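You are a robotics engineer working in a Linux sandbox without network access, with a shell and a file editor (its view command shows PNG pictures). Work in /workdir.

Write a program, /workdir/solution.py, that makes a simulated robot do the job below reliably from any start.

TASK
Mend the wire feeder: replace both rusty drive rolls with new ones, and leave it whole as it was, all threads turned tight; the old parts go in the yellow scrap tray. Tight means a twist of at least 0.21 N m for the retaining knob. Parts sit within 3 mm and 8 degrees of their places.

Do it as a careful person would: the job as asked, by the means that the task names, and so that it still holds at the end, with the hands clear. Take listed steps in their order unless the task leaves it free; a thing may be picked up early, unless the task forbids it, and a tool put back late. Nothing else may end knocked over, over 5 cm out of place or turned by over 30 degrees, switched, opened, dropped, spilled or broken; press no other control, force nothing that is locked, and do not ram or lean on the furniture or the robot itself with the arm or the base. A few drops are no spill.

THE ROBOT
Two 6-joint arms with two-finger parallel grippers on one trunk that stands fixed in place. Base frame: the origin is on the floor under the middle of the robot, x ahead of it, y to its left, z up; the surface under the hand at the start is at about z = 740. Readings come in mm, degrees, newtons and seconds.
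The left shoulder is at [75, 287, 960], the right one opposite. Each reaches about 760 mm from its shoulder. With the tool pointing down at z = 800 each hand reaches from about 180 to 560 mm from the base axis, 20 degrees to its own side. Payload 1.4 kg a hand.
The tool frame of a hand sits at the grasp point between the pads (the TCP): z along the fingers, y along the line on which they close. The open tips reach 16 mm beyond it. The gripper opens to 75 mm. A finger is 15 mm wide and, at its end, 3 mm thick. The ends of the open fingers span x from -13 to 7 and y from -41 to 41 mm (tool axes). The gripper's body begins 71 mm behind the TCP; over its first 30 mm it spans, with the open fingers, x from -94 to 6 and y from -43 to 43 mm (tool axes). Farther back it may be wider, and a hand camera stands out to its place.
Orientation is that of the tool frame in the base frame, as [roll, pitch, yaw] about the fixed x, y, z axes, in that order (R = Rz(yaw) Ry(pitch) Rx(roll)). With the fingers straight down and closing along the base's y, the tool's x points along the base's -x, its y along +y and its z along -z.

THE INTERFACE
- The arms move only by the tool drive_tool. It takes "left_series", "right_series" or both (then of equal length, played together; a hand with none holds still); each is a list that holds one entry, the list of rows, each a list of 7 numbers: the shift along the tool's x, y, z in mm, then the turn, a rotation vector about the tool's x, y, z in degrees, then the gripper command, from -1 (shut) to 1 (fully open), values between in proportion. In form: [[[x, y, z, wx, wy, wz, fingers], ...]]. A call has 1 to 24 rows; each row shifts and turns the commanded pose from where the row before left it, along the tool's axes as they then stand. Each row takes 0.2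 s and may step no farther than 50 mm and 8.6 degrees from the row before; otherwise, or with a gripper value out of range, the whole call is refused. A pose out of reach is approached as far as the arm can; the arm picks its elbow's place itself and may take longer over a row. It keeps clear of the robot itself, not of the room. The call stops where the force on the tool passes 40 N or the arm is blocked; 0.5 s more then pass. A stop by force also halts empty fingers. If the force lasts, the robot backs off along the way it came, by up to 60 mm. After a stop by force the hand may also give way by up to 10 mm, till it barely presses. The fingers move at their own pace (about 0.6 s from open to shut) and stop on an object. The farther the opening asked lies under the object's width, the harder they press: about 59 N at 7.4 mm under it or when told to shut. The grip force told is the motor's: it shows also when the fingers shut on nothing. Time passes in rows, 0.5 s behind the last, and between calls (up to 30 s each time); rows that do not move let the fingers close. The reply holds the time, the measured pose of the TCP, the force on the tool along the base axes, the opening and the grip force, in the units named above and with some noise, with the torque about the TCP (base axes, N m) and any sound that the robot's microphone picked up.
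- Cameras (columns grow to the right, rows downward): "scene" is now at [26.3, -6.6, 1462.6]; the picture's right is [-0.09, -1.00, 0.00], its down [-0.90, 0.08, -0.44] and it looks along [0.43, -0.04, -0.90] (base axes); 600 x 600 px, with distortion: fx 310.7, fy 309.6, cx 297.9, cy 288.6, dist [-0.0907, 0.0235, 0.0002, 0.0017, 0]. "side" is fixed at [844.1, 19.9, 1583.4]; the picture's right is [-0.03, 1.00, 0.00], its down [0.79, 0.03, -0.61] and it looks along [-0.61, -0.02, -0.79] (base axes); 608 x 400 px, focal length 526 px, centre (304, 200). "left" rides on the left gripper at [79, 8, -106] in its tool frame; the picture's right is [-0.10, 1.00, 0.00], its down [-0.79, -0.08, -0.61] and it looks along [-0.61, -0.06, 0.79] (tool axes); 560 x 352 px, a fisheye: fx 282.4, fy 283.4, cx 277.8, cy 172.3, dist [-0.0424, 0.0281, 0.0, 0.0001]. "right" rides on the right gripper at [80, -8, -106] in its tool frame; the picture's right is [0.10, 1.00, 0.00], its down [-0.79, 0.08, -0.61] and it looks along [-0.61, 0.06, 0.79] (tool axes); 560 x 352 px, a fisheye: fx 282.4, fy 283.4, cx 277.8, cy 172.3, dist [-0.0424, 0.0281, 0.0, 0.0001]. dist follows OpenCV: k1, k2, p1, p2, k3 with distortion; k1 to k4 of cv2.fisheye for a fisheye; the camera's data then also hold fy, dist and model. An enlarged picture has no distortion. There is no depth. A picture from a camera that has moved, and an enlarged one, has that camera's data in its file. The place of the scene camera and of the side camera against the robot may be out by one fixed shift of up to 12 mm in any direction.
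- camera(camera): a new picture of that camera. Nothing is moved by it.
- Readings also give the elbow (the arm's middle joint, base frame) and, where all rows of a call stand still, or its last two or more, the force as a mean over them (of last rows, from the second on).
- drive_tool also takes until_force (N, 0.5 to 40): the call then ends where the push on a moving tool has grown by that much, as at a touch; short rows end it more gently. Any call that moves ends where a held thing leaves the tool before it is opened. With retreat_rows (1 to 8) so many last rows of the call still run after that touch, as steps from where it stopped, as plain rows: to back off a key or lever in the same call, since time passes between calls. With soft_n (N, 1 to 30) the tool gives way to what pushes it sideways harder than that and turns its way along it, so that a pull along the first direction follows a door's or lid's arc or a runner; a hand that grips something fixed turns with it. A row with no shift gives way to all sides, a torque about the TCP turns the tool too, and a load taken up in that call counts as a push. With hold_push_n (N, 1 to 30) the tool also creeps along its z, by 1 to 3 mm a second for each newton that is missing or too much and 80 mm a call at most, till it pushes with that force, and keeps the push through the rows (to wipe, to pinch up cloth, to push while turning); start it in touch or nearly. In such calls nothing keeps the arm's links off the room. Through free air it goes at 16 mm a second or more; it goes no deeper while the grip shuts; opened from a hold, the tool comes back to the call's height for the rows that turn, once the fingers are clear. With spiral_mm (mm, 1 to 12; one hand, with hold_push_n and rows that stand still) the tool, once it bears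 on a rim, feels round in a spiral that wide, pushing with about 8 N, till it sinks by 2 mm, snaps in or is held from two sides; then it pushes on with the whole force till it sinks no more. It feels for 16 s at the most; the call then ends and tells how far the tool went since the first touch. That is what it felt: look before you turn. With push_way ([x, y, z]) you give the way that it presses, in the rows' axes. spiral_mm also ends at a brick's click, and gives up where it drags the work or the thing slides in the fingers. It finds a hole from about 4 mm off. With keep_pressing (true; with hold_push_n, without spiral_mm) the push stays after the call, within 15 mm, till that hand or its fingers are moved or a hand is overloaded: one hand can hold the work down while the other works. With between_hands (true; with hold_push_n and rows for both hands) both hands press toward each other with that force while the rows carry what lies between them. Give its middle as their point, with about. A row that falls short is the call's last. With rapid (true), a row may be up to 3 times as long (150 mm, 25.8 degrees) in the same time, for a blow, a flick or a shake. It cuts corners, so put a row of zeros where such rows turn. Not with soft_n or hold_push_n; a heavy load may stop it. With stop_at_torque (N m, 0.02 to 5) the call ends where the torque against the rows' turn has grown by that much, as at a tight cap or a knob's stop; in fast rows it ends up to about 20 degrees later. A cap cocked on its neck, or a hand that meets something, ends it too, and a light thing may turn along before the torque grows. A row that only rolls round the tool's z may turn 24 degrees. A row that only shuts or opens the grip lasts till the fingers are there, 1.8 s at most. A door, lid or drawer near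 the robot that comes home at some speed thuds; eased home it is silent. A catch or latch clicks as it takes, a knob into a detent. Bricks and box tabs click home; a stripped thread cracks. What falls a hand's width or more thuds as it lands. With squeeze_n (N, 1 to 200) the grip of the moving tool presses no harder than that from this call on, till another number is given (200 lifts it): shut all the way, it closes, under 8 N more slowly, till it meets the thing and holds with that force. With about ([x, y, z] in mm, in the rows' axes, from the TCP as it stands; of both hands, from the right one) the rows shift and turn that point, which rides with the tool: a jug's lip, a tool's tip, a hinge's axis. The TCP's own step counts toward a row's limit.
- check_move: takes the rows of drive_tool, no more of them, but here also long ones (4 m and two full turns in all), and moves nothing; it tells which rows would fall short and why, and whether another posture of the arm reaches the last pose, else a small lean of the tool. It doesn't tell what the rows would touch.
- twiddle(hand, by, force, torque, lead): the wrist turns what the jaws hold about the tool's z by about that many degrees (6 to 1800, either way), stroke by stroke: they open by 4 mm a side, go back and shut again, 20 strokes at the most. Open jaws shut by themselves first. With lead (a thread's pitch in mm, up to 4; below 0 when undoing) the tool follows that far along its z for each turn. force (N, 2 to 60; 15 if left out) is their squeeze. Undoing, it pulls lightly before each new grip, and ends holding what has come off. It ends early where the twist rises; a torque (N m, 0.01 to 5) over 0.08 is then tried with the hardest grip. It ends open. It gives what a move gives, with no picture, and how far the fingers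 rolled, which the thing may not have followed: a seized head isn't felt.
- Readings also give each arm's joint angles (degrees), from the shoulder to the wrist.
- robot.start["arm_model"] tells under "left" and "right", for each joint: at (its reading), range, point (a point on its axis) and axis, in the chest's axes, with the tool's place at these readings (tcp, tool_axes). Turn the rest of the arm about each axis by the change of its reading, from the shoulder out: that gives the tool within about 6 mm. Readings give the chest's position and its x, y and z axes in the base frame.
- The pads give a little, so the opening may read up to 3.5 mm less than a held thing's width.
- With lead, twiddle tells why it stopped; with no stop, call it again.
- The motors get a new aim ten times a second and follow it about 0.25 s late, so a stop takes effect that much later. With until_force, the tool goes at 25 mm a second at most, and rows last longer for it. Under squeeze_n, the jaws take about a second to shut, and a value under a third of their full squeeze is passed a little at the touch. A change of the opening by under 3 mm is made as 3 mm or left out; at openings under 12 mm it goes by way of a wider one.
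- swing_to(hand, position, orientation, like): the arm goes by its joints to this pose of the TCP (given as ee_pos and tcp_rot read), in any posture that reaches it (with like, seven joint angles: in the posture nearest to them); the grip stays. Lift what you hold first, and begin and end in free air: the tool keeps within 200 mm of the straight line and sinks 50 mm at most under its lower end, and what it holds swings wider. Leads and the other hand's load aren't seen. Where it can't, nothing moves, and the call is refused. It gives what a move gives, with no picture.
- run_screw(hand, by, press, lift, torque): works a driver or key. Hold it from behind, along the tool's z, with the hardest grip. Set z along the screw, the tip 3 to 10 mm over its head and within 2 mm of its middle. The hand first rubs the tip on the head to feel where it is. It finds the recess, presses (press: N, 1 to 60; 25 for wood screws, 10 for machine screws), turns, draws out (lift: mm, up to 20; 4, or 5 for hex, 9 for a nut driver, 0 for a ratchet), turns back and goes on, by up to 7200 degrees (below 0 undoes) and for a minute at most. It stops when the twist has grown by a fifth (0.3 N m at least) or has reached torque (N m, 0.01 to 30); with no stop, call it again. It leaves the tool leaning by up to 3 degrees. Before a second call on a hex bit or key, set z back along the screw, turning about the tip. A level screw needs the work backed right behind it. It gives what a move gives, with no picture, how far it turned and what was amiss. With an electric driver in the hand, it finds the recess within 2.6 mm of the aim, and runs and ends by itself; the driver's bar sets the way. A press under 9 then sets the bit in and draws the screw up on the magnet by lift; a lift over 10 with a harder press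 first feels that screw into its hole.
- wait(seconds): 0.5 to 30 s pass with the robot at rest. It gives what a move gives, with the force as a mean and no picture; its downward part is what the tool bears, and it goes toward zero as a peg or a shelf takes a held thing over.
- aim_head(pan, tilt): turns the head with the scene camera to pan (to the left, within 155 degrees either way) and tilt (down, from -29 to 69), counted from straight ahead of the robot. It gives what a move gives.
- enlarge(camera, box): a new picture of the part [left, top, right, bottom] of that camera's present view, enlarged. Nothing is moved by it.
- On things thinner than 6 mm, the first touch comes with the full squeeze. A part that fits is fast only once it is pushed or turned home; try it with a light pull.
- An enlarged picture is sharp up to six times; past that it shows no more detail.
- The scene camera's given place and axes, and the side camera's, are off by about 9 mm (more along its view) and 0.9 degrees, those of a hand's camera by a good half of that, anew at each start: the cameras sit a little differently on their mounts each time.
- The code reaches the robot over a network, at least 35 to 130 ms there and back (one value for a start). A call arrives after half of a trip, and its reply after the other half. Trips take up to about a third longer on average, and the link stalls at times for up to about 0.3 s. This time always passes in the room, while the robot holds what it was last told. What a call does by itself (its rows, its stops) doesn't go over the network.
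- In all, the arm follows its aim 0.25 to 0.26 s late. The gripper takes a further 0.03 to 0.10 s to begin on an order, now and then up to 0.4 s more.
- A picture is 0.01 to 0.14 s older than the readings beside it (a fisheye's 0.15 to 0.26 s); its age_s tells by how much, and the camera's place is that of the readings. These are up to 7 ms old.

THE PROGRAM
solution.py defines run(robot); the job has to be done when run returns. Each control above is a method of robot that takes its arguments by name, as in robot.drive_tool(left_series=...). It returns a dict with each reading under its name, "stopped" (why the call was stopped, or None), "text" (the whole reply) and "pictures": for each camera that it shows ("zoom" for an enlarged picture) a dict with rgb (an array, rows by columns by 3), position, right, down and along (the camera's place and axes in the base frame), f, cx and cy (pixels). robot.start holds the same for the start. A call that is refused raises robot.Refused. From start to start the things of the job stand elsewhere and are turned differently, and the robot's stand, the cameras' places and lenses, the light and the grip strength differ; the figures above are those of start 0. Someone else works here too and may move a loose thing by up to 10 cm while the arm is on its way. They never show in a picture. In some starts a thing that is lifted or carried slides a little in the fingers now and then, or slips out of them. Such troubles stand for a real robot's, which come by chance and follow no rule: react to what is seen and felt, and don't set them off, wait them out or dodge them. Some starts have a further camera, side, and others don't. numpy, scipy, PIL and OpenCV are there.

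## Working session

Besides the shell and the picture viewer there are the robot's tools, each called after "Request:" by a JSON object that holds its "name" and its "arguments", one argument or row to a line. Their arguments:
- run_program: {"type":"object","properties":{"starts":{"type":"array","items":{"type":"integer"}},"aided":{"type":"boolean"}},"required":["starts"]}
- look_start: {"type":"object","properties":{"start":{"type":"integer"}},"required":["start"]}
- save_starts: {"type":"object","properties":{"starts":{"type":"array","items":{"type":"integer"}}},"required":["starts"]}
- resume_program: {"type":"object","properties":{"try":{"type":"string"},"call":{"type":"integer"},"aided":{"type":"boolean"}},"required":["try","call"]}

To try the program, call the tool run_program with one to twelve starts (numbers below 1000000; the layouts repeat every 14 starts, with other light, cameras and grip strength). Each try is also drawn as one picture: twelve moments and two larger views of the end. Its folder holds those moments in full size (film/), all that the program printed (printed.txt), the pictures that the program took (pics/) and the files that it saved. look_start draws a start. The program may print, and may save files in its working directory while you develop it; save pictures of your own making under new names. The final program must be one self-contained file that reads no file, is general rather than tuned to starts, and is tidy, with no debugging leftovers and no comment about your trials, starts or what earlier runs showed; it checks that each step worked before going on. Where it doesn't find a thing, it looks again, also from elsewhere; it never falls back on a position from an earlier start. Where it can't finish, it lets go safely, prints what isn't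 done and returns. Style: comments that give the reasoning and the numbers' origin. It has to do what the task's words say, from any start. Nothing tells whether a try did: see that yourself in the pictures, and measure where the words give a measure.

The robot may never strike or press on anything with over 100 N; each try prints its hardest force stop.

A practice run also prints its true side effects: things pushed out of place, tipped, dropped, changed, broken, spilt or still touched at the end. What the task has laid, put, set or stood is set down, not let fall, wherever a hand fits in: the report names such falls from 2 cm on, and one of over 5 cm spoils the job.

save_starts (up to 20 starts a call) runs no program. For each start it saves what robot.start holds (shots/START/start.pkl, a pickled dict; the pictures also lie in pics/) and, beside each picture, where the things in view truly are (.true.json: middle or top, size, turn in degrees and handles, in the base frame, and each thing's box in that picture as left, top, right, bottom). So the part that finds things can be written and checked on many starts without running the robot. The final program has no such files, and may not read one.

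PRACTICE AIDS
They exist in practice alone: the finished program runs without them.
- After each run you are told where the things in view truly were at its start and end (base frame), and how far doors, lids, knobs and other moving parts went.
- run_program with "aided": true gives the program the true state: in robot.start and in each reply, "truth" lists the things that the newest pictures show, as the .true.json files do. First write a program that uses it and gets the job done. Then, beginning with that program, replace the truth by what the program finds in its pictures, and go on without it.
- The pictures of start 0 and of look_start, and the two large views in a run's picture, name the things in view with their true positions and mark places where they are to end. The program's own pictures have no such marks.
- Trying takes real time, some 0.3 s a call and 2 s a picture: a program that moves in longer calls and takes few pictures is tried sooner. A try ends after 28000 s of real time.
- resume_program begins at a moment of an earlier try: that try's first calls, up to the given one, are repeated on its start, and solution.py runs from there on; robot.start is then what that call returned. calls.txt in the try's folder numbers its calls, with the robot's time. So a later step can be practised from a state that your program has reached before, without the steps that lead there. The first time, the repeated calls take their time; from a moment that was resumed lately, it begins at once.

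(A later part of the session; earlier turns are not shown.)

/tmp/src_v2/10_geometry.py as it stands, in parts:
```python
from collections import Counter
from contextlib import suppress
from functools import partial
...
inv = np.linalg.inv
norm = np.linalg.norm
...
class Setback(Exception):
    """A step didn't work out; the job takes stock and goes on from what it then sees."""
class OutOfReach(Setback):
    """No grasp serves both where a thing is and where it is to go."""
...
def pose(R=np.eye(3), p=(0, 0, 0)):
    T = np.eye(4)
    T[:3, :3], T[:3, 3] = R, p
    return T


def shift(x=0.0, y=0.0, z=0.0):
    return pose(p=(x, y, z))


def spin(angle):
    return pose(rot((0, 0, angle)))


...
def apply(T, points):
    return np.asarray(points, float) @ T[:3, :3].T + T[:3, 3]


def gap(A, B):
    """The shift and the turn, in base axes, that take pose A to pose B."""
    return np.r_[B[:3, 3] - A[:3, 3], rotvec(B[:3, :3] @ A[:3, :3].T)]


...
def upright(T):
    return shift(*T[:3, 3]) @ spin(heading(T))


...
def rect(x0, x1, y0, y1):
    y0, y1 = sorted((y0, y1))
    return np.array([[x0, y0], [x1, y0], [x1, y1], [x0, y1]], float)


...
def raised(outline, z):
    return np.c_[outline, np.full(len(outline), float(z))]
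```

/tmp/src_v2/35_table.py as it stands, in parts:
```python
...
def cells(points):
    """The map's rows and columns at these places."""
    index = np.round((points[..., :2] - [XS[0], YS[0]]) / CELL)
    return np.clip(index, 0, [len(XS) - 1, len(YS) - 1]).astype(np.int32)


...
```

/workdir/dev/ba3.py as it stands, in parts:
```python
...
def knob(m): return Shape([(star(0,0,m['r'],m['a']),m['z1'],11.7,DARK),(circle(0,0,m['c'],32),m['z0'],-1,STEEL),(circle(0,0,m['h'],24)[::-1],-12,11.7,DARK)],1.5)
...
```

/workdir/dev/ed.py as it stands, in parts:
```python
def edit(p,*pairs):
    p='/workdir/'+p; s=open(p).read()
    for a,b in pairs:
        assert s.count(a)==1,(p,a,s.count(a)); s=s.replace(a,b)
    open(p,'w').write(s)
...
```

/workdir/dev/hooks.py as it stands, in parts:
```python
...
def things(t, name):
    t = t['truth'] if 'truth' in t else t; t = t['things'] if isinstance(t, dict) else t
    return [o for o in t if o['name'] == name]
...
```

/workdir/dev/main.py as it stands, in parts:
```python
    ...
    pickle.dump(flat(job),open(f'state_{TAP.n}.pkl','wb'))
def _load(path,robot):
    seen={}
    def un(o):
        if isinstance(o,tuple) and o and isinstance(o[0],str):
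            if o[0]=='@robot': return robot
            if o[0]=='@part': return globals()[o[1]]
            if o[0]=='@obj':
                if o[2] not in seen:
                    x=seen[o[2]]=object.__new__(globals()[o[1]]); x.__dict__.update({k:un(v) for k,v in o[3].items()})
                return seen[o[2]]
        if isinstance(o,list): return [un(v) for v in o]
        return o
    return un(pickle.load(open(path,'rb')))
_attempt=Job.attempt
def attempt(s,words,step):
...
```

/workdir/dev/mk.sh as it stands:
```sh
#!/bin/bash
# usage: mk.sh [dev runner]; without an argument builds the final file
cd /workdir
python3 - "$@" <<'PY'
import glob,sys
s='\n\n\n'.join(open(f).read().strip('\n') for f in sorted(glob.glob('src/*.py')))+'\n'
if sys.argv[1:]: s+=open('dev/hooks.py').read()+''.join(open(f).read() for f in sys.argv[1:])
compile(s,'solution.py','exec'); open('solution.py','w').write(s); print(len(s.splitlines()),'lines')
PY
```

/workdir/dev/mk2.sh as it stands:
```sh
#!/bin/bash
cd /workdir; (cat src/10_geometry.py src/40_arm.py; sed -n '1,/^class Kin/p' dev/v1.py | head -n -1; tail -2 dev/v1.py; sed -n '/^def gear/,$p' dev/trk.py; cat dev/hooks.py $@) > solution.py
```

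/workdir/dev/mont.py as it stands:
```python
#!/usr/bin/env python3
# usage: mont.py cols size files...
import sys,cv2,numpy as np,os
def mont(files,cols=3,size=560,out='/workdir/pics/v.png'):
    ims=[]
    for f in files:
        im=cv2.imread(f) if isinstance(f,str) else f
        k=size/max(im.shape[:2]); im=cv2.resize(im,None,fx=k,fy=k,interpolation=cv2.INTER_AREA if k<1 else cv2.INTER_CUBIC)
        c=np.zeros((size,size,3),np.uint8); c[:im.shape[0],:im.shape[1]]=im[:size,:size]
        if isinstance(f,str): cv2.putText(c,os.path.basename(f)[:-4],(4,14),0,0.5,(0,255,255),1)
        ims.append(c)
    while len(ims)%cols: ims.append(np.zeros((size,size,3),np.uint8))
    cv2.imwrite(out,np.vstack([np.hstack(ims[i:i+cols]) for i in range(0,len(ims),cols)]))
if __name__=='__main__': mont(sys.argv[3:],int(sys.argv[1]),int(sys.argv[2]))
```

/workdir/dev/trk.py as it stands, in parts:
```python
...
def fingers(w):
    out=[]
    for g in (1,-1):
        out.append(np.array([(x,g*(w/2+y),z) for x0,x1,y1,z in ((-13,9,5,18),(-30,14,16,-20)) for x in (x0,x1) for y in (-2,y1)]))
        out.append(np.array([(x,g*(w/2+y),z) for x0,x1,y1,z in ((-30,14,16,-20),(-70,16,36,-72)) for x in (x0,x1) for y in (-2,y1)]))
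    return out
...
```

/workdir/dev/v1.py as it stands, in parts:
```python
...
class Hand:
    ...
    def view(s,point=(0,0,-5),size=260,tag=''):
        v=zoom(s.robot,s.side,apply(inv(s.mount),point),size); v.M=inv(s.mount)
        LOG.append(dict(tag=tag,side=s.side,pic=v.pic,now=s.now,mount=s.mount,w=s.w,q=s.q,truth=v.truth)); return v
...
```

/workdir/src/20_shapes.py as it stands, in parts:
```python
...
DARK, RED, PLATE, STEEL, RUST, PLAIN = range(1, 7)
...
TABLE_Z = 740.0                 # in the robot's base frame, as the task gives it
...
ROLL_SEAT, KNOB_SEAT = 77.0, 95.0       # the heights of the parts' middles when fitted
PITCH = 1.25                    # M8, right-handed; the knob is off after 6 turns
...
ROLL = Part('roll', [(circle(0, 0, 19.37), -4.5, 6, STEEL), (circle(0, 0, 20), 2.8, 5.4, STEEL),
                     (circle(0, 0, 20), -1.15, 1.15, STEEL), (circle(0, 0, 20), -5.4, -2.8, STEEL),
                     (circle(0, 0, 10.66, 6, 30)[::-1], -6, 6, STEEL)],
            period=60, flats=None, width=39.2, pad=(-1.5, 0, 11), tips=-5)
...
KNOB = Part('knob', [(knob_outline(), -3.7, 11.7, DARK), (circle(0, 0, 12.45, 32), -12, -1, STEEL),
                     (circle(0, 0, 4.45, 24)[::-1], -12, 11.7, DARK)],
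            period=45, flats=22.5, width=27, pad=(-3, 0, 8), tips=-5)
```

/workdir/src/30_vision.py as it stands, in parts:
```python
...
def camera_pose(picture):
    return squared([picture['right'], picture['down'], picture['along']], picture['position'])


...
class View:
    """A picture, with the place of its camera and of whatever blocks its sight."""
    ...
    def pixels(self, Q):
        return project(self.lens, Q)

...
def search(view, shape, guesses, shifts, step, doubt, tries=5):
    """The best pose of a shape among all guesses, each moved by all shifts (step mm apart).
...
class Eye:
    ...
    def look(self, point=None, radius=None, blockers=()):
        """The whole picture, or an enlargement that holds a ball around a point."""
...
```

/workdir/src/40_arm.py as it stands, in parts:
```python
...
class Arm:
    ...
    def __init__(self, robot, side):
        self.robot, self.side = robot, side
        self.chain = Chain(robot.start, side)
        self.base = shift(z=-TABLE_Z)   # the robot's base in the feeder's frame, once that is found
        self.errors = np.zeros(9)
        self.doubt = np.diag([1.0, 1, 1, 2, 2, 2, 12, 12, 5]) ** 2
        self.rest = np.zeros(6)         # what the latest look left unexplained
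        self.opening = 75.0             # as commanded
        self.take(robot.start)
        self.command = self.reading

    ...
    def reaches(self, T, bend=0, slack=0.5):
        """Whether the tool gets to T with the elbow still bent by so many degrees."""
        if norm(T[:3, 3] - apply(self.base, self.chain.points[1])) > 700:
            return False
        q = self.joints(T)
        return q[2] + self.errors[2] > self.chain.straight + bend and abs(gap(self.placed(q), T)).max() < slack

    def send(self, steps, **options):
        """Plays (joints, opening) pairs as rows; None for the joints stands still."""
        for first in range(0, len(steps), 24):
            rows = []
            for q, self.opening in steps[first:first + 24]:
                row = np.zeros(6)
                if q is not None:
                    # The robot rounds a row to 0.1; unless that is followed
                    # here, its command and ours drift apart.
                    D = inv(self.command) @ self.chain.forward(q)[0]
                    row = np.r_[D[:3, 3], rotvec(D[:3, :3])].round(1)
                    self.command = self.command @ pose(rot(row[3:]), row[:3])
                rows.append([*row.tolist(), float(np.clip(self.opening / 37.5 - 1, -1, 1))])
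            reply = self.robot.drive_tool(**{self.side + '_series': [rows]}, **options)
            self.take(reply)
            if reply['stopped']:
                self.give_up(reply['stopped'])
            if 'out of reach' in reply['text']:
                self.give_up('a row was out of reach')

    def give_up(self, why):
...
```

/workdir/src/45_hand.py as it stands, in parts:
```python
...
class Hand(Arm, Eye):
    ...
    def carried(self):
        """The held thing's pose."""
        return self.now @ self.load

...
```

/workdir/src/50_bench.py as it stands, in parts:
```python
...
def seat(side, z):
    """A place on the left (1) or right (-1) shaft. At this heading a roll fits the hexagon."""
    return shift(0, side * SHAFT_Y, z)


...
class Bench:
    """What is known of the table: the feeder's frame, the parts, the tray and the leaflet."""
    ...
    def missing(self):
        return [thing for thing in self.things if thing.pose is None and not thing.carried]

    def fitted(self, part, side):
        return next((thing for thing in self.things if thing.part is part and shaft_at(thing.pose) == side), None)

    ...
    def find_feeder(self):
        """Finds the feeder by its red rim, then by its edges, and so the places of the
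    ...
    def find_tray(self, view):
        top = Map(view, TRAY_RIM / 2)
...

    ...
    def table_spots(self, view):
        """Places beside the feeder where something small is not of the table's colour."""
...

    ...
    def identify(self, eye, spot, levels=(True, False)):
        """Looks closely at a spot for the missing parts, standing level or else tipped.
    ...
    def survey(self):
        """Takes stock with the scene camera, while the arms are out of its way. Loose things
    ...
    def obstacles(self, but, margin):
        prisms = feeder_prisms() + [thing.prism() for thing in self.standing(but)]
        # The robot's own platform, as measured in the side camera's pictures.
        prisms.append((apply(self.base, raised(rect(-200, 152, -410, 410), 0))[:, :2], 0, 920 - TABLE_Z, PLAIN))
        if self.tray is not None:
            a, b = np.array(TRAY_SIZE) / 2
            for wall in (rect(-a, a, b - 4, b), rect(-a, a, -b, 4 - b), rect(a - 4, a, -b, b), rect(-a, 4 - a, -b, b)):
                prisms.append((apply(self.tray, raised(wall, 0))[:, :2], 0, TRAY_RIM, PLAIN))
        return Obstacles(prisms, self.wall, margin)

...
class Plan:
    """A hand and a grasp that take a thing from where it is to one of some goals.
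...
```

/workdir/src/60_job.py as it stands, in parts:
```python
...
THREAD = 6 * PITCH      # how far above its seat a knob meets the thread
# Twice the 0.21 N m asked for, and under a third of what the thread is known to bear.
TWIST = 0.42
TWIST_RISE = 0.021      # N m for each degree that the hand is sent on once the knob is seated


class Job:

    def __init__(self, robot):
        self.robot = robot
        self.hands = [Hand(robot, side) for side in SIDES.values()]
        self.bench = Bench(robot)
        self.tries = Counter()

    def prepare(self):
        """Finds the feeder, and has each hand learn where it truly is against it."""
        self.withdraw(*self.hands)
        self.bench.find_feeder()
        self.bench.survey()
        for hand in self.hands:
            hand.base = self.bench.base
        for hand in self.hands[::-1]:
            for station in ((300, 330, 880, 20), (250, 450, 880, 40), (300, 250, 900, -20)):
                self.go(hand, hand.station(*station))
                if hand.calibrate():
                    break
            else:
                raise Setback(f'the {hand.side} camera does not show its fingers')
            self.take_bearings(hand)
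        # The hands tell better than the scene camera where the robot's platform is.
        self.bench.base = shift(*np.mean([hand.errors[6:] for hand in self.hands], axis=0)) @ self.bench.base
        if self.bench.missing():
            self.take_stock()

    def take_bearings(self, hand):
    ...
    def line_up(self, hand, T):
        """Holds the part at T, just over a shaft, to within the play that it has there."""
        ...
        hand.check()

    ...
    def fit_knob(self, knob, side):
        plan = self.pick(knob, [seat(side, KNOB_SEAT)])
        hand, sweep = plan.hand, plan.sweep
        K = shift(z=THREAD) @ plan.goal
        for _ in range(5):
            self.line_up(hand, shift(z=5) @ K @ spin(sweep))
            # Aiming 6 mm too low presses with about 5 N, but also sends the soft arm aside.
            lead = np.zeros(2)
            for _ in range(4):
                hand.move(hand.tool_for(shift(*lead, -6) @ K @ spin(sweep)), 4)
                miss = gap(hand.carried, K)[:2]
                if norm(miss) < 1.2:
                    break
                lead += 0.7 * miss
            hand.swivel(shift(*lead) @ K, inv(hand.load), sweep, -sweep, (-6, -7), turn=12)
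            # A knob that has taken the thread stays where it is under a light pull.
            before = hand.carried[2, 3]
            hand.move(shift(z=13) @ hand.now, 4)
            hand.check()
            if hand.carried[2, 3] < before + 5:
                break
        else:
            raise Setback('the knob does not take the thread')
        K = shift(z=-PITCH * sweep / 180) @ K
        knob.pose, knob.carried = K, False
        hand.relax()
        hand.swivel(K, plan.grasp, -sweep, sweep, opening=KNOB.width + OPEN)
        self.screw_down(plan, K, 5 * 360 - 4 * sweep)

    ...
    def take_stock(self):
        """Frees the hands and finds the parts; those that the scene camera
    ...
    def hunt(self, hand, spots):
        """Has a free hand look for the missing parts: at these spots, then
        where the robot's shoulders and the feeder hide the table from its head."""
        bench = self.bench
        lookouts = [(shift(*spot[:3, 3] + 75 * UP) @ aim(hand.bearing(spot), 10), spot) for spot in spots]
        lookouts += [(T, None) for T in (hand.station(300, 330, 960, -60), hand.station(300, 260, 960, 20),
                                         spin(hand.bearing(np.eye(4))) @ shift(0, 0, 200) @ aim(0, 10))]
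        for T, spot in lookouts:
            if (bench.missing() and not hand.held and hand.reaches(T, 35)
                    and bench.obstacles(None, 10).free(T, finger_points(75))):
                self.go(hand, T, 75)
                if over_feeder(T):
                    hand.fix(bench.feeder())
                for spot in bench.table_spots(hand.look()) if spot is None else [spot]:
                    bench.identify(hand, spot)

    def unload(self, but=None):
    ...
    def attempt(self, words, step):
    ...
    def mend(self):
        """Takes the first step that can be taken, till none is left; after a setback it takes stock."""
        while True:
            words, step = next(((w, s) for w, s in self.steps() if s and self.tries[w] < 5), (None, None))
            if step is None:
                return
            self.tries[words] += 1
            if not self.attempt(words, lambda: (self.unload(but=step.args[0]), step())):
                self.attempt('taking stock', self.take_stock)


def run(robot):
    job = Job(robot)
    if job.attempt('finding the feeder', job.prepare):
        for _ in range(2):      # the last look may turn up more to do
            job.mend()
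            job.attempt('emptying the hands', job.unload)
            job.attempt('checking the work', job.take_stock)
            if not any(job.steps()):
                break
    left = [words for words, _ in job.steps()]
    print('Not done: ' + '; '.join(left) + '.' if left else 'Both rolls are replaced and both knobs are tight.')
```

```bash
cd /workdir/dev && python3 - <<'EOF'
from ed import *
edit('src/50_bench.py',('''        # The robot's own platform, as measured in the side camera's pictures.
        prisms.append((apply(self.base, raised(rect(-200, 152, -410, 410), 0))[:, :2], 0, 920 - TABLE_Z, PLAIN))
''','''        # The robot's own platform and shoulders, as far as check_move keeps a hand off them.
        prisms.append((apply(self.base, raised(rect(-200, 160, -440, 440), 0))[:, :2], 0, 920 - TABLE_Z, PLAIN))
'''))
edit('src/40_arm.py',
('''        self.opening = 75.0             # as commanded
''','''        self.opening = 75.0             # as commanded
        self.barred = []                # poses at which it has been stopped short
'''),
('''        if norm(T[:3, 3] - apply(self.base, self.chain.points[1])) > 700:
            return False
''','''        if (norm(T[:3, 3] - apply(self.base, self.chain.points[1])) > 700
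                or any(norm(gap(T, P)[:3]) < 30 and norm(gap(T, P)[3:]) < 12 for P in self.barred)):
            return False
'''),
('''            if 'out of reach' in reply['text']:
''','''            if 'out of reach' in reply['text']:
                self.barred.append(self.now)
'''))
EOF
grep -l 'Plan(' t*.py; cat > t36.py <<'EOF'
"""Which table places can a roll be taken from, to either seat?"""
from lib2 import *
import types
src=open('main.py').read(); exec(src[src.index('def _load'):src.index('_attempt=')])
for run in sys.argv[1:]:
    st=sorted(glob.glob(f'/workdir/runs/{run}/state_*.pkl'),key=lambda f:int(f.split('_')[-1][:-4]))
    for f in st:
        job=_load(f,None); b=job.bench
        if b.base is not None and not b.fitted(ROLL,1) and not b.fitted(ROLL,-1): break
    for h in job.hands: h.barred=[]
    for t in b.things:
        if t.skin==STEEL: t.pose=None
    roll=b.things[2]; print(run,'feeder',inv(b.base)[:2,3].round())
    for x in range(560,190,-30):
        s=''
        for y in range(520,-200,-30):
            roll.pose=upright(b.base@shift(x,y,746)); roll.pose[2,3]=6
            if b.obstacles(roll,18).near[tuple(cells(roll.pose[:3,3]))]>0: s+=' #'; continue
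            try: p=Plan(b,job.hands,roll,[seat(1,ROLL_SEAT)]); s+=' '+p.hand.side[0]
            except OutOfReach: s+=' .'
        print(x,s,flush=True)
EOF
timeout 550 python3 t36.py 026_start79 & timeout 550 python3 t36.py 026_start81 > /tmp/o2; wait; cat /tmp/o2
```

```text
t16.py
t20.py
026_start79 feeder [350.  99.]
560  l l l l l l l l . # # # # # # # # # # # # # # #
530  l l l l l l l l l . # # # # # # # # # # # # # #
500  l l l l l l l l l l . . . . # # # # # # # # # #
470  l l l l l l l l l l # # # # # # # # # # # # # #
440  l l l l l l l l l l # # # # # # # # # . . # # #
410  l l l l l l l l l l # # # # # # # # # # . . . .
380  l l l l l l l l l l # # # # # # # # # # l l r r
350  l l l l l l l l l l # # # # # # # # # # l l r r
320  l l l l l l l l l # # # # # # # # # # # # # # #
290  l l l l l l l l l # # # # # # # # # # # # . l l
260  l l l l l l l l l l . . . . . . l l l l # # # #
230  l l l l l l l l l l l l l l l l l l l l # # # #
200  l l l . . . . . . . . . . . . . . . . . # # # #
026_start81 feeder [ 451. -101.]
560  . l l l l l l l l l l l l l l l l # # # # # # #
530  . l l l l l l l l l l l l l l l l # # # # # # #
500  . l l l l l l l l l l l l l l l l # # # # # # #
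470  . l l l l l l l l l l l l l l l l # # # # # # #
440  . l l l l l l l l l l l l l l r # # # # # # # #
410  . l l l l l l l l l l l l l r r # # # # # # # #
380  l l l l l l l l l l l l l r r r r # # # # # # #
350  l l l l l l l l l l l l l r r r r r r r r r r r
320  l l l l l l l l l l l l r r r r r r r r r r r r
290  l l l l l l l l l l l l r r r r r r r r r r r r
260  l l l l l l l l l l l r r r r r r r r r r r r r
230  l l l l l l l l l l l r r r r r r r r r r r r r
200  l l . . . . . . . . . . . . . . . . . . . . . .
```

```bash
cd /workdir/dev && python3 - <<'EOF'
from lib2 import *
ims=[]
for k in range(14):
    s=pickle.load(open(f'/workdir/shots/{k}/start.pkl','rb'))
    if 'side' not in s['pictures']: continue
    p=s['pictures']['side']; v=View(p,camera_pose(p)); print(k,p['position'])
    K=1.25; im=cv2.resize((255*(v.rgb[...,::-1]/255.)**.6).astype(np.uint8),None,fx=K,fy=K,interpolation=cv2.INTER_CUBIC)
    for z,col in ((880,(0,255,0)),(820,(255,0,255))):
        u=(v.pixels(apply(inv(v.place),raised(rect(-50,160,-400,400),z)))+.5)*K
        cv2.polylines(im,[u.astype(np.int32)],True,col,1)
    ims.append(im[:500,:760])
ims=[np.pad(i,((0,500-i.shape[0]),(0,760-i.shape[1]),(0,0))) for i in ims][:6]
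cv2.imwrite('/workdir/pics/v.png',np.vstack([np.hstack(ims[i:i+2]) for i in range(0,len(ims)-1,2)]))
EOF
```

```text
0 [ 844.1   19.9 1583.4]
1 [ 898.    -9.7 1677.4]
2 [ -40.   815.3 1598.1]
3 [ 180.9 -691.2 1405.5]
4 [ 884.3  330.5 1611. ]
5 [ 824.   298.  1593.2]
6 [ 856.2  336.  1627.8]
7 [ 208.9 -792.9 1335.5]
8 [ 724.6 -354.6 1602.7]
9 [-602.  -555.  2177.3]
10 [ 798.1  206.5 1653.1]
11 [ -107.  -1109.4  1542.7]
12 [ 773.4  533.2 1482.8]
13 [ 323.8  544.9 1382.5]
```

View /workdir/pics/v.png

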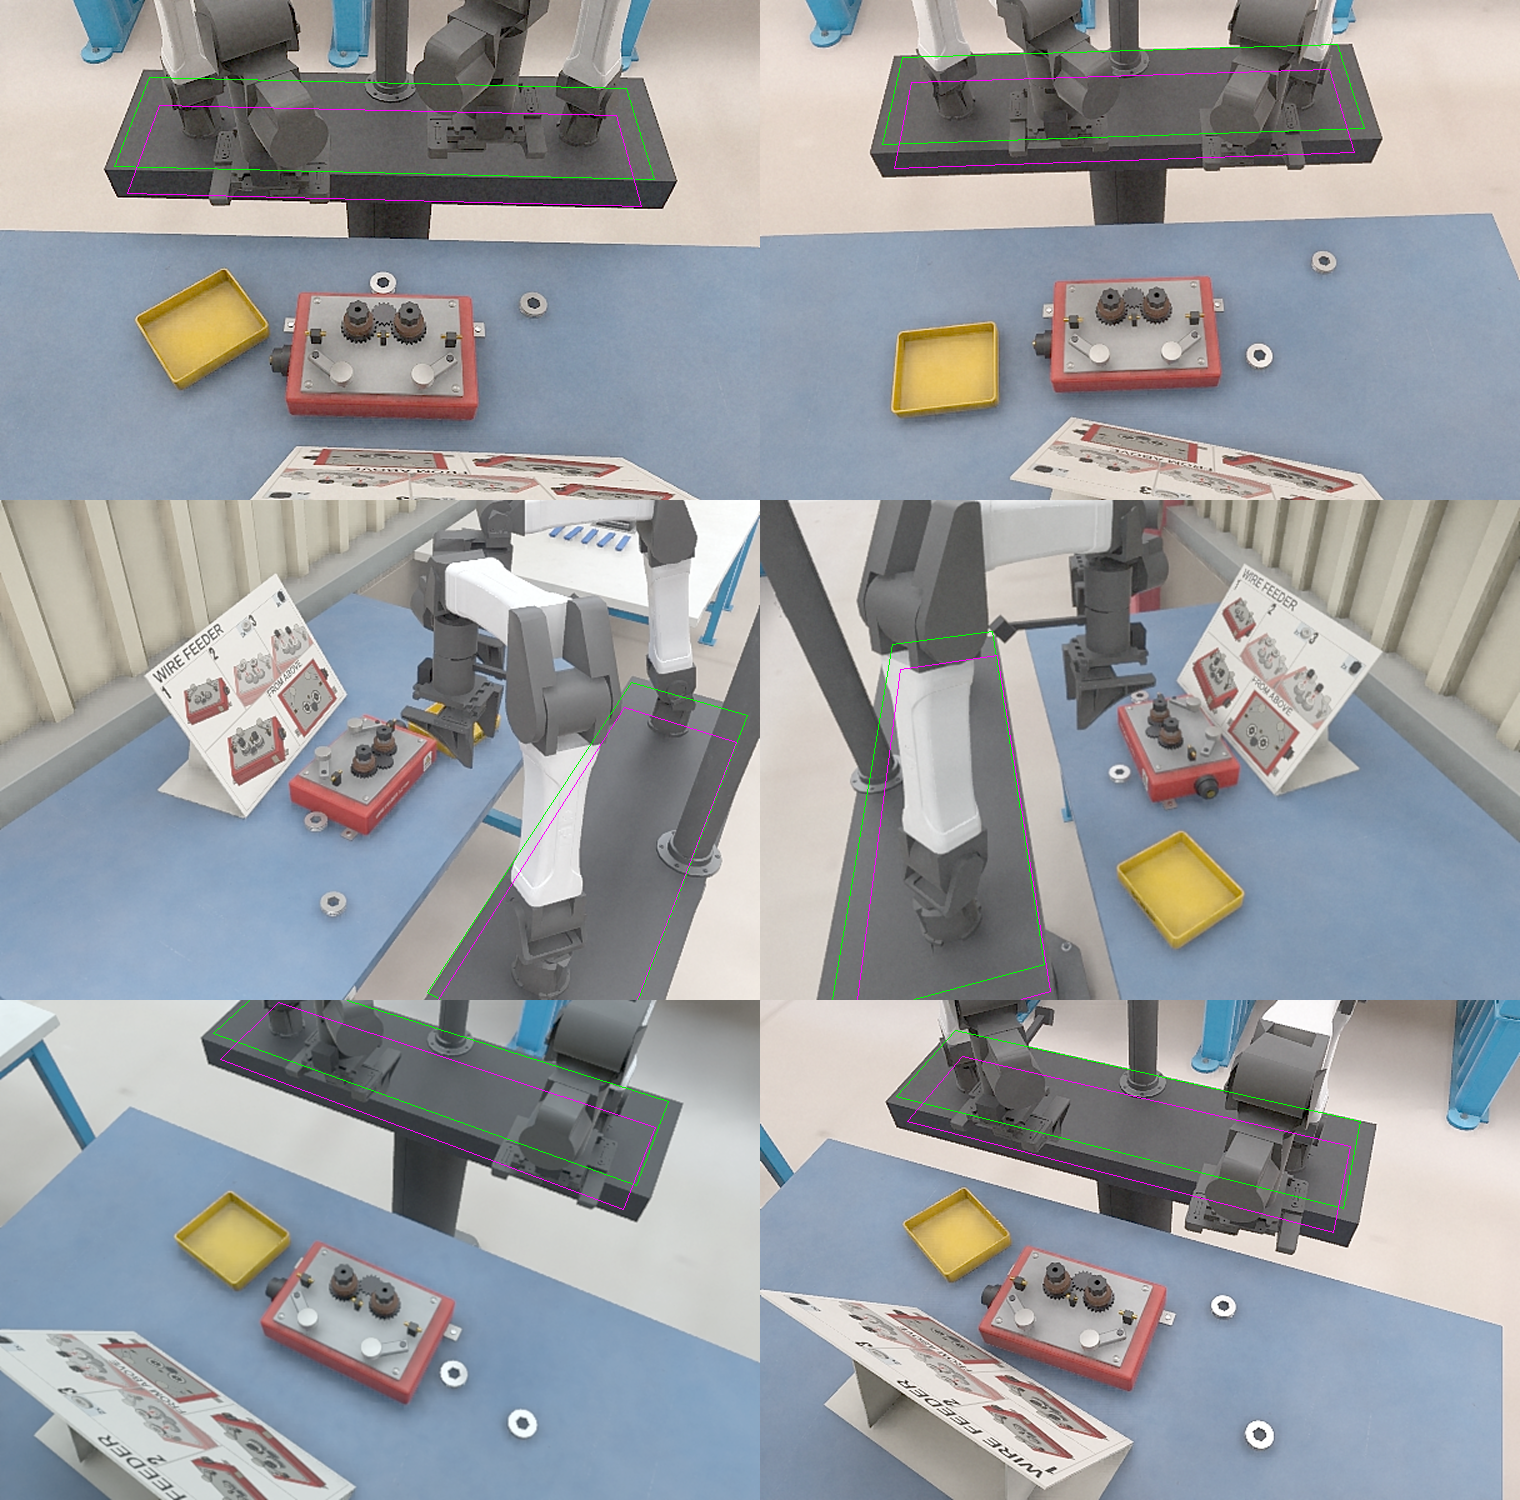

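```bash
cd /workdir/runs && python3 - <<'EOF'
import re,glob
for f in sorted(glob.glob('02[456]_*/log.txt')):
    for s in open(f).read().split('===== '):
        h=s.split('\n')[0]
        if not re.search('fitting the .* knob',h) or 'SETBACK' in s: continue
        L=s.split('\n'); i=[k for k,l in enumerate(L) if l.startswith('LINED')]
        j=next(k for k in range(i[-1],len(L)) if 'rapid' in L[k])
        mv=[l for l in L[i[-1]:j] if ' move ' in l]
        g=lambda l:(re.search(r'held \[(.*?)\] h(\S+) l(\S+)',l).group(1,3),re.search(r'F\[(.*?)\]',l).group(1).split()[2])
        side=1 if 'left' in h else -1
        def kn(l):
            K=[(eval(a),float(y),t) for a,y,t in re.findall(r'retaining knob (\[.*?\]) y(\S+) t(\d+)',l) if eval(a)[2]>830]
            return max(K,key=lambda k:side*k[0][1])
        T=[l for l in L if l.startswith('TRUTH')][0]
        y0=kn(L[i[-1]]); y1=kn(T)
        print(f[4:11].replace('start','')+f[9:11],len(i),len(mv),*g(mv[-1]),'->',*g(L[j]),'| lined',y0[1],'t',y0[2],'end',y1[1],'diff',(y1[1]-y0[1]+180)%360-180)
EOF
```

```text
Traceback (most recent call last):
  File "<stdin>", line 15, in <module>
  File "<stdin>", line 13, in kn
ValueError: max() iterable argument is empty
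```

```bash
cd /workdir/runs && cat > ../dev/t37.py <<'EOF'
import re,glob,sys
for f in sorted(sum((glob.glob(f'/workdir/runs/{a}_*/log.txt') for a in sys.argv[1:]),[])):
    for s in open(f).read().split('===== '):
        h=s.split('\n')[0]
        if not re.search('fitting the .* knob',h) or 'SETBACK' in s: continue
        L=s.split('\n'); i=[k for k,l in enumerate(L) if l.startswith('LINED')]
        j=next(k for k in range(i[-1],len(L)) if 'rapid' in L[k])
        mv=[l for l in L[i[-1]:j] if ' move ' in l]
        def g(l):
            p=[float(v) for v in re.search(r'held \[(.*?)\]',l).group(1).split()]
            return f"({p[0]:.1f},{abs(p[1])-34:.1f},{p[2]:.1f}) l{l.split(' l')[-1][:3]} F"+re.search(r'F\[(.*?)\]',l).group(1).split()[2]
        side=1 if 'left' in h else -1
        def kn(l):
            K=[(eval(a),float(y),t) for a,y,t in re.findall(r'retaining knob (\[.*?\]) y(\S+) t(\d+)',l) if eval(a)[2]>830]
            return max(K,key=lambda k:side*k[0][1]) if K else (0,float('nan'),0)
        T=[l for l in L if l.startswith('TRUTH')][0]
        y0=kn(L[i[-1]]); y1=kn(T)
        print(f.split('start')[1][:-8],len(i),len(mv),g(mv[-1]),'->',g(L[j]),'| t',y0[2],'diff',(y1[1]-y0[1]+180)%360-180)
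EOF
python3 ../dev/t37.py 024 025 026
```

```text
71 1 1 (-0.1,-1.1,102.1) l0.5 F5.5 -> (-0.5,-1.7,100.6) l0.9 F2.1 | t 0 diff nan
72 1 1 (-0.8,0.8,102.3) l0.1 F4.5 -> (0.3,1.6,101.9) l0.5 F3. | t 0 diff -5.0
72 1 1 (-0.3,0.2,102.4) l0.4 F5.7 -> (-0.2,1.0,101.7) l1.3 F2.1 | t 0 diff -2.0
73 1 1 (-0.1,0.1,103.1) l0.2 F6. -> (-0.2,1.2,101.6) l0.5 F1.5 | t 2 diff -1.0
76 1 2 (-0.2,0.1,101.9) l0.3 F4.1 -> (-1.3,1.7,101.6) l0.4 F2.9 | t 0 diff -2.0
77 1 1 (0.6,0.4,101.9) l0.3 F7.6 -> (1.0,2.0,100.9) l0.6 F6.3 | t 0 diff -2.0
78 1 1 (-0.1,0.0,102.3) l0.3 F6.5 -> (-0.2,-1.3,102.0) l0.6 F1.9 | t 0 diff -4.0
78 1 4 (1.0,-0.9,103.9) l0.9 F6.6 -> (-0.4,1.0,101.9) l0.9 F3.3 | t 1 diff -51.0
79 1 4 (1.9,1.7,103.8) l1.8 F5.2 -> (-1.4,1.9,102.7) l2.4 F4.3 | t 1 diff -27.0
80 1 1 (0.3,0.4,101.9) l0.1 F8.4 -> (-0.2,-0.7,101.4) l0.6 F7.7 | t 1 diff 0.0
80 1 1 (-0.1,0.9,102.1) l0.2 F8.5 -> (-0.8,1.4,101.6) l0.5 F4.5 | t 0 diff -18.0
81 1 1 (-0.2,-0.4,102.8) l0.4 F2.9 -> (0.6,-1.3,102.2) l0.6 F3.1 | t 0 diff -3.0
81 1 1 (0.5,0.8,102.2) l0.2 F5.1 -> (1.2,2.5,101.4) l1.3 F2.1 | t 0 diff -2.0
82 1 2 (0.1,-0.1,101.9) l0.2 F3.7 -> (-0.3,-3.1,101.5) l1.4 F2.3 | t 0 diff -3.0
82 1 1 (-0.1,-0.4,101.9) l0.1 F5.1 -> (0.4,1.6,101.1) l0.8 F0.9 | t 0 diff -4.0
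83 1 1 (-0.1,-0.4,102.4) l0.3 F3.6 -> (-0.3,-0.3,101.9) l0.7 F4.4 | t 0 diff -3.0
83 1 1 (0.6,0.1,101.9) l0.2 F4.9 -> (1.2,2.0,101.3) l1.2 F0.9 | t 0 diff -4.0
```

```bash
cd /workdir/dev && python3 - <<'EOF'
from ed import *
edit('src/10_geometry.py',('from collections import Counter\n','''"""Mends the wire feeder: knobs off, rusty rolls into the scrap tray, new rolls on, knobs tight.

A roll has 0.4 mm of play on its shaft, while the arms' readings are out by millimetres
and degrees. So the bolted-down feeder serves as the measure of everything: a model of its
edges, matched in a hand's camera, tells where that hand truly is, and the same camera
tells where a part stands and how it sits between the fingers.

The program keeps a list of the six parts and their places, and always takes the first
step that this list leaves to do. Each step checks its own outcome; after a setback (a
part was moved, or slipped) the table is surveyed anew and the work goes on from there.
"""

from collections import Counter
'''))
edit('src/40_arm.py',
('''        self.barred = []                # poses at which it has been stopped short
''','''        self.barred = []                # poses at which the robot's own body was in the way
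'''),
('''                self.barred.append(self.now)
''','''                if "robot's body" in reply['text']:
                    self.barred.append(self.now)
'''))
edit('src/50_bench.py',
('''        # The robot's own platform and shoulders, as far as check_move keeps a hand off them.
''','''        # The robot's own platform with the arms' feet, as measured in the side camera's pictures.
'''))
edit('src/60_job.py',
('''# Twice the 0.21 N m asked for, and under a third of what the thread is known to bear.
TWIST = 0.42
TWIST_RISE = 0.021      # N m for each degree that the hand is sent on once the knob is seated
''','''# Joint friction blurs the torque reading by about 0.1 N m, so twice the 0.21 N m asked
# for is aimed at. That is still far from harming a steel M8 thread.
TWIST = 0.42
TWIST_RISE = 0.021      # measured: N m for each degree that the hand is sent on once the knob is seated
TRIES = 5               # for each step
'''),
('''class Job:

''','''class Job:
    """The steps of the repair, and their order."""

'''),
('''        self.bench.find_feeder()
        self.bench.survey()
        for hand in self.hands:
            hand.base = self.bench.base
''','''        self.bench.find_feeder()
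        for hand in self.hands:
            hand.base = self.bench.base
        self.bench.survey()
'''),
('''        if self.bench.missing():
            self.take_stock()
''','''        if not self.bench.complete():
            self.take_stock()
'''),
('''        K = shift(z=THREAD) @ plan.goal
        for _ in range(5):
            self.line_up(hand, shift(z=5) @ K @ spin(sweep))
''','''        K = shift(z=THREAD) @ plan.goal
        for _ in range(TRIES):
            self.line_up(hand, shift(z=5) @ K @ spin(sweep))
            knob.pose, knob.carried = K, False      # from here on the thread may have it
'''),
('''            if hand.carried[2, 3] < before + 5:
                break
        else:
            raise Setback('the knob does not take the thread')
        K = shift(z=-PITCH * sweep / 180) @ K
        knob.pose, knob.carried = K, False
''','''            if hand.carried[2, 3] < before + 5:
                break
            knob.pose, knob.carried = None, True
        else:
            raise Setback('the knob does not take the thread')
        K = shift(z=-PITCH * sweep / 180) @ K
'''),
('''        """Has a free hand look for the missing parts: at these spots, then
''','''        """Has a free hand look for what is missing: at these spots, then
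'''),
('''            if (bench.missing() and not hand.held and hand.reaches(T, 35)
''','''            if (not bench.complete() and not hand.held and hand.reaches(T, 35)
'''),
('''                for spot in bench.table_spots(hand.look()) if spot is None else [spot]:
                    bench.identify(hand, spot)
''','''                view = hand.look()
                if bench.tray is None:
                    bench.tray = bench.find_tray(view)
                for place in bench.table_spots(view) if spot is None else [spot]:
                    bench.identify(hand, place)
'''),
('self.tries[w] < 5','self.tries[w] < TRIES'),
('''    if job.attempt('finding the feeder', job.prepare):
''','''    if any(job.attempt('finding the feeder', job.prepare) for _ in range(3)):
'''))
edit('src/50_bench.py',
('''    def fitted(self, part, side):''','''    def complete(self):
        return self.tray is not None and not self.missing()

    def fitted(self, part, side):'''))
EOF
cd .. && sed -n 1,140p src/60_job.py
```

```text
# ---------------------------------------------------------------- the job

SIDES = {1: 'left', -1: 'right'}
THREAD = 6 * PITCH      # how far above its seat a knob meets the thread
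# Joint friction blurs the torque reading by about 0.1 N m, so twice the 0.21 N m asked
# for is aimed at. That is still far from harming a steel M8 thread.
TWIST = 0.42
TWIST_RISE = 0.021      # measured: N m for each degree that the hand is sent on once the knob is seated
TRIES = 5               # for each step


class Job:
    """The steps of the repair, and their order."""

    def __init__(self, robot):
        self.robot = robot
        self.hands = [Hand(robot, side) for side in SIDES.values()]
        self.bench = Bench(robot)
        self.tries = Counter()

    def prepare(self):
        """Finds the feeder, and has each hand learn where it truly is against it."""
        self.withdraw(*self.hands)
        self.bench.find_feeder()
        for hand in self.hands:
            hand.base = self.bench.base
        self.bench.survey()
        for hand in self.hands[::-1]:
            for station in ((300, 330, 880, 20), (250, 450, 880, 40), (300, 250, 900, -20)):
                self.go(hand, hand.station(*station))
                if hand.calibrate():
                    break
            else:
                raise Setback(f'the {hand.side} camera does not show its fingers')
            self.take_bearings(hand)
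        # The hands tell better than the scene camera where the robot's platform is.
        self.bench.base = shift(*np.mean([hand.errors[6:] for hand in self.hands], axis=0)) @ self.bench.base
        if not self.bench.complete():
            self.take_stock()

    def take_bearings(self, hand):
        """Has a hand look at the feeder from several places, till a look agrees with those before."""
        views = [spin(hand.bearing(np.eye(4)) + turn) @ shift(-back, 0, z) @ aim(0, 15)
                 for turn, back, z in ((0, 60, 190), (-25, 110, 170), (25, 80, 170), (0, 140, 180),
                                       (-20, 170, 170), (20, 160, 170), (0, 200, 190))]
        looks = 0
        for T in views:
            if hand.reaches(T, 45) and self.bench.obstacles(None, 20).free(T, finger_points(60)):
                self.go(hand, T, 60)
                before = hand.now
                if hand.fix(self.bench.feeder(), 45):
                    looks += 1
                    if looks > 1 and norm(gap(before, hand.now)[:3]) < 6:
                        return
        if not looks:
            raise Setback(f'the {hand.side} camera does not show the feeder')

    # ---- getting about

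    def travel(self, hand, T, opening=None):
        known = self.bench.base is not None
        hand.travel(T, opening, [self.bench.obstacles(None, margin) for margin in (20, 8, 0) if known])

    def withdraw(self, *hands):
        """Sends hands out to their own sides, clear of each other and of the scene camera's view."""
        for hand in hands:
            T = hand.station(200, 540, 960, 50)
            if norm(gap(hand.now, T)[:3]) > 60:
                self.travel(hand, T)

    def go(self, hand, T, opening=None):
        """Only one hand at a time is over the table."""
        self.withdraw(*(other for other in self.hands if other is not hand))
        self.travel(hand, T, opening)

    def fix(self, hand):
        if over_feeder(hand.now) and not hand.fix(self.bench.feeder()):
            raise Setback(f'the {hand.side} camera does not show the feeder')

    # ---- picking up and setting down

    def approach(self, thing, planner):
        """Hovers over a thing till it is seen where the plan has it."""
        for _ in range(4):
            plan = planner()
            hand = plan.hand
            self.go(hand, shift(z=HOVER) @ plan.start @ plan.grasp, thing.part.width + OPEN)
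            self.fix(hand)
            seen = hand.find(thing.part, plan.start, 8 if shaft_at(plan.start) else 20)
            if seen is None:
                if not (thing.skin == RUST and shaft_at(thing.pose)):
                    thing.pose = None
                raise Setback(f'the {thing.name} is not where it was')
            if LEVEL < lean(plan.start) < 180 - LEVEL:
                seen = seen @ spin(-heading(inv(plan.start) @ seen))    # how it is rolled doesn't matter
            thing.pose, step = self.bench.resting(thing.part, seen), gap(plan.start, seen)
            if norm(step[:2]) < 8 and norm(step[3:]) < 8:
                plan.start = seen
                return plan
        raise Setback(f'the {thing.name} is seen in a new place each time')

    def reach_round(self, hand, T):
        hand.move(shift(z=20) @ T)
        hand.settle(shift(z=20) @ T, 1.5, 3)
        hand.move(T, 10)
        hand.settle(T, 1.2)

    def lift(self, plan):
        hand, thing, tool = plan.hand, plan.thing, plan.start @ plan.grasp
        self.reach_round(hand, tool)
        hand.clasp(thing, plan.start)
        thing.pose, thing.carried, hand.grasp = None, True, plan.grasp
        hand.move(shift(z=HOVER) @ tool, 6)
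        hand.check()

    def pick(self, thing, goals):
        """Gets a thing into a hand that can take it to one of the goals. Where no
        hand reaches both ends, it changes hands on the table."""
        planner = partial(Plan, self.bench, self.hands, thing, goals)
        try:
            plan = planner()
        except OutOfReach:
            plan = self.pick(thing, [self.halfway(thing, goals)])
            self.set_down(plan.hand, plan.goal)
        if not thing.carried:
            plan = self.approach(thing, planner)
            self.lift(plan)
        return plan

    def halfway(self, thing, goals):
        """A place on the table to which one hand can take a thing, and from which one can take it on."""
        for T in self.bench.table_places(thing)[:12]:
            with suppress(OutOfReach):
                Plan(self.bench, self.hands, thing, [T])
                Plan(self.bench, self.hands, Thing(thing.skin, T), goals)
                return T
        raise Setback(f'no hand can bring the {thing.name} to its place')

    def bring(self, hand, T):
        """Carries the held thing to T, and sees how it now sits in the hand."""
```

```bash
cd /workdir && cat > dev/faults.py <<'EOF'

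# ---- injected faults of perception and planning
FA=Counter()
_ft=Bench.find_tray
def find_tray(s,view):
    scene=view.lens.get('model')!='fisheye'; FA['tray',scene]+=1
    if scene and FA['tray',True]<=2: return None
    if not scene and FA['scrap']==1: FA['scrap']+=1; return None
    return _ft(s,view)
Bench.find_tray=find_tray
_sc=Job.scrap
def scrap(s,roll):
    FA['scrap']+=1; return _sc(s,roll)
Job.scrap=scrap
_ts=Bench.table_spots
def table_spots(s,view):
    if view.lens.get('model')!='fisheye':
        FA['spots']+=1
        if FA['spots']<=2: return []
    return _ts(s,view)
Bench.table_spots=table_spots
_pi=Plan.__init__
def pinit(s,bench,hands,thing,goals):
    if thing.skin==STEEL and not FA['plan']: FA['plan']=1; raise OutOfReach('injected')
    return _pi(s,bench,hands,thing,goals)
Plan.__init__=pinit
_lu=Job.line_up
def line_up2(s,hand,T):
    _lu(s,hand,T)
    if hand.held.part is KNOB and T[1,3]>0: raise Setback('injected')
Job.line_up=line_up2
EOF
dev/mk.sh dev/hooks2.py dev/main.py dev/faults.py
```

```text
1984 lines
```

Request:
{"name": "run_program", "arguments": {
  "starts": [79,86],
  "aided": true
}}

```text
start 79: the program ran to its end; ended at 636 s after 411 calls; force stops 0; side effects: none; picture: runs/028_start79/film.png
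truly, at the start (base frame, mm): drive roll middle [387.0, 270.0, 746.0], turned 171.0 degrees; drive roll middle [251.0, 384.0, 746.0], turned 38.0 degrees; retaining knob middle [345.0, 134.0, 835.0], turned -90.0 degrees; retaining knob middle [345.0, 66.0, 835.0], turned -90.0 degrees; rusty drive roll middle [345.0, 134.0, 817.0], turned -90.0 degrees; rusty drive roll middle [345.0, 66.0, 817.0], turned -90.0 degrees; feeder scrap top [246.0, -158.0, 744.0], turned -83.0 degrees; yellow scrap tray middle [246.0, -158.0, 755.0], turned -83.0 degrees; wire feeder leaflet middle [582.0, 7.0, 873.0], turned -105.0 degrees
truly, at the end (base frame, mm): drive roll middle [345.0, 66.0, 817.0], turned 150.0 degrees; drive roll middle [345.0, 134.0, 817.0], turned 90.0 degrees; retaining knob middle [345.0, 66.0, 835.0], turned -91.0 degrees; retaining knob middle [310.0, 28.0, 810.0], turned 90.0 degrees; rusty drive roll middle [244.0, -125.0, 750.0], turned -114.0 degrees; rusty drive roll middle [254.0, -191.0, 750.0], turned -54.0 degrees; feeder scrap top [246.0, -158.0, 744.0], turned -83.0 degrees; yellow scrap tray middle [246.0, -158.0, 755.0], turned -83.0 degrees
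Setback in scrapping the left rusty roll: the tray is not where it was.
Setback in fitting the left knob: injected.
Setback in fitting the left knob: injected.
Setback in fitting the left knob: injected.
Setback in fitting the left knob: injected.
Setback in fitting the left knob: injected.
Not done: fitting the left knob.

start 86: the program ran to its end; ended at 763 s after 521 calls; force stops 0; side effects: none; picture: runs/028_start86/film.png
truly, at the start (base frame, mm): drive roll middle [524.0, 145.0, 746.0], turned -157.0 degrees; drive roll middle [393.0, 276.0, 746.0], turned 56.0 degrees; retaining knob middle [495.0, 34.0, 835.0], turned -90.0 degrees; retaining knob middle [495.0, -34.0, 835.0], turned -90.0 degrees; rusty drive roll middle [495.0, 34.0, 817.0], turned -90.0 degrees; rusty drive roll middle [495.0, -34.0, 817.0], turned -90.0 degrees; feeder scrap top [446.0, -227.0, 744.0], turned -101.0 degrees; yellow scrap tray middle [446.0, -227.0, 755.0], turned -101.0 degrees
truly, at the end (base frame, mm): drive roll middle [495.0, -34.0, 817.0], turned -87.0 degrees; drive roll middle [495.0, 34.0, 817.0], turned 30.0 degrees; retaining knob middle [495.0, -34.0, 835.0], turned -94.0 degrees; retaining knob middle [462.0, -72.0, 810.0], turned -135.0 degrees; rusty drive roll middle [459.0, -203.0, 750.0], turned -132.0 degrees; rusty drive roll middle [446.0, -260.0, 750.0], turned -132.0 degrees; feeder scrap top [446.0, -231.0, 744.0], turned -101.0 degrees; yellow scrap tray middle [446.0, -231.0, 755.0], turned -101.0 degrees
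Setback in scrapping the left rusty roll: the tray is not where it was.
   [230] STOP stopped in row 7 (left hand): the held thing left the tool; the commanded pose is now the measured one
Setback in fitting the left new roll: the left hand did not get through (stopped in row 7 (left hand): the held thing left the tool; the commanded pose is now the measured one).
Setback in fitting the left knob: injected.
Setback in fitting the left knob: injected.
Setback in fitting the left knob: injected.
Setback in fitting the left knob: injected.
Setback in fitting the left knob: injected.
Not done: fitting the left knob.
```

```bash
cd /workdir && for r in 028_start79 028_start86; do grep -e 'identify [lr]' -e find_tray $( [ $r ] && echo runs/$r/log.txt) | head -12 | cut -c1-170; awk '/===== .*fitting the left new roll/{c++} c==1' runs/$r/log.txt | grep -e __init__ | uniq | head -8 | cut -c1-150; done; dev/mk.sh dev/hooks2.py dev/main.py; cp -r src /tmp/src_v3
```

```text
[34 59s]  find_tray None
[35 59s]  identify left spot [ 36. 170.  10.] True new roll [ 40.9 172.    6. ] h20.2 l0.0 s78
[36 59s]  identify left spot [-92. 278.  10.] True new roll [-94.  286.1   6. ] h7.6 l0.0 s71
[38 66s]  find_tray None
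[38 66s]  identify left spot [ 36. 168.  10.] True new roll [ 40.9 172.    6. ] h20.2 l0.0
[38 66s]  identify left spot [-98. 282.  10.] True new roll [-94.  286.1   6. ] h7.6 l0.0
[38 66s]  identify left spot [400. 322.  10.] True 
[41 70s]  find_tray [-102. -264.    0.] h-84.0 l0.0
[41 70s]  identify left spot [-152. -360.   10.] True 
[144 265s]  find_tray [ -96. -260.    0.] h-84.0 l0.0
[149 275s]  find_tray [-102. -270.    0.] h-87.0 l0.0
[173 315s]  find_tray [-102. -260.    0.] h-84.0 l0.0
[180 326s]  __init__ new roll left m4 sweep90 from [-96.6 285.9  17.8] yaw-67 t10 to [-120.9    3.3   17.8] yaw-75 t10
[180 326s]  __init__ new roll left m4 sweep90 from [-120.     3.4   17.8] yaw-90 t10 to [-2.9 35.7 88.8] yaw-30 t10
[180 326s]  __init__ new roll left m4 sweep90 from [-96.6 285.9  17.8] yaw-67 t10 to [-120.9    3.3   17.8] yaw-75 t10
[198 359s]  __init__ new roll left m4 sweep90 from [-121.4    5.1   17.8] yaw-90 t10 to [-2.9 35.7 88.8] yaw-30 t10
[216 382s]  __init__ new roll left m4 sweep90 from [ 37.2 167.6  17.8] yaw36 t10 to [ -3.3 -34.9  88.8] yaw15 t10
[245 414s]  __init__ knob left m4 sweep90 from [-38.1  75.2  81.5] yaw-22 t10 to [ -4.   35.7 106.8] yaw-22 t10
[265 440s]  __init__ knob left m4 sweep90 from None to [ -4.   35.7 106.8] yaw-22 t10
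[280 458s]  __init__ knob left m4 sweep90 from None to [ -4.   35.7 106.8] yaw-22 t10
[33 59s]  find_tray None
[34 59s]  identify left spot [-112.  278.   10.] True new roll [-105.7  277.4    6. ] h-34.5 l0.0 s78
[35 59s]  identify left spot [ 10. 150.  10.] True new roll [ 22.8 146.4   6. ] h-7.9 l0.0 s81
[35 59s]  identify left spot [ -80. -118.   10.] True 
[37 65s]  find_tray [ -58. -218.    0.] h-18.0 l0.0
[37 65s]  identify left spot [-112.  276.   10.] True new roll [-105.7  277.4    6. ] h-34.5 l0.0
[37 65s]  identify left spot [ 12. 142.  10.] True new roll [ 22.8 146.4   6. ] h-7.9 l0.0
[183 315s]  find_tray [ -44. -230.    0.] h78.0 l0.0
[187 321s]  find_tray [ -46. -226.    0.] h81.0 l0.0
[215 355s]  find_tray [ -52. -228.    0.] h78.0 l0.0
[236 392s]  find_tray [ -44. -234.    0.] h78.0 l0.0
[317 490s]  find_tray [ -44. -234.    0.] h78.0 l0.0
[223 367s]  __init__ new roll left m4 sweep90 from [-106.3  275.4   17.8] yaw-4 t10 to [-122.9    1.7   17.8] yaw-30 t10
[223 367s]  __init__ new roll left m4 sweep90 from [-123.    3.   18.] yaw-45 t15 to [-3. 37. 89.] yaw-45 t15
[223 367s]  __init__ new roll left m4 sweep90 from [-106.3  275.4   17.8] yaw-4 t10 to [-122.9    1.7   17.8] yaw-30 t10
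1953 lines
```

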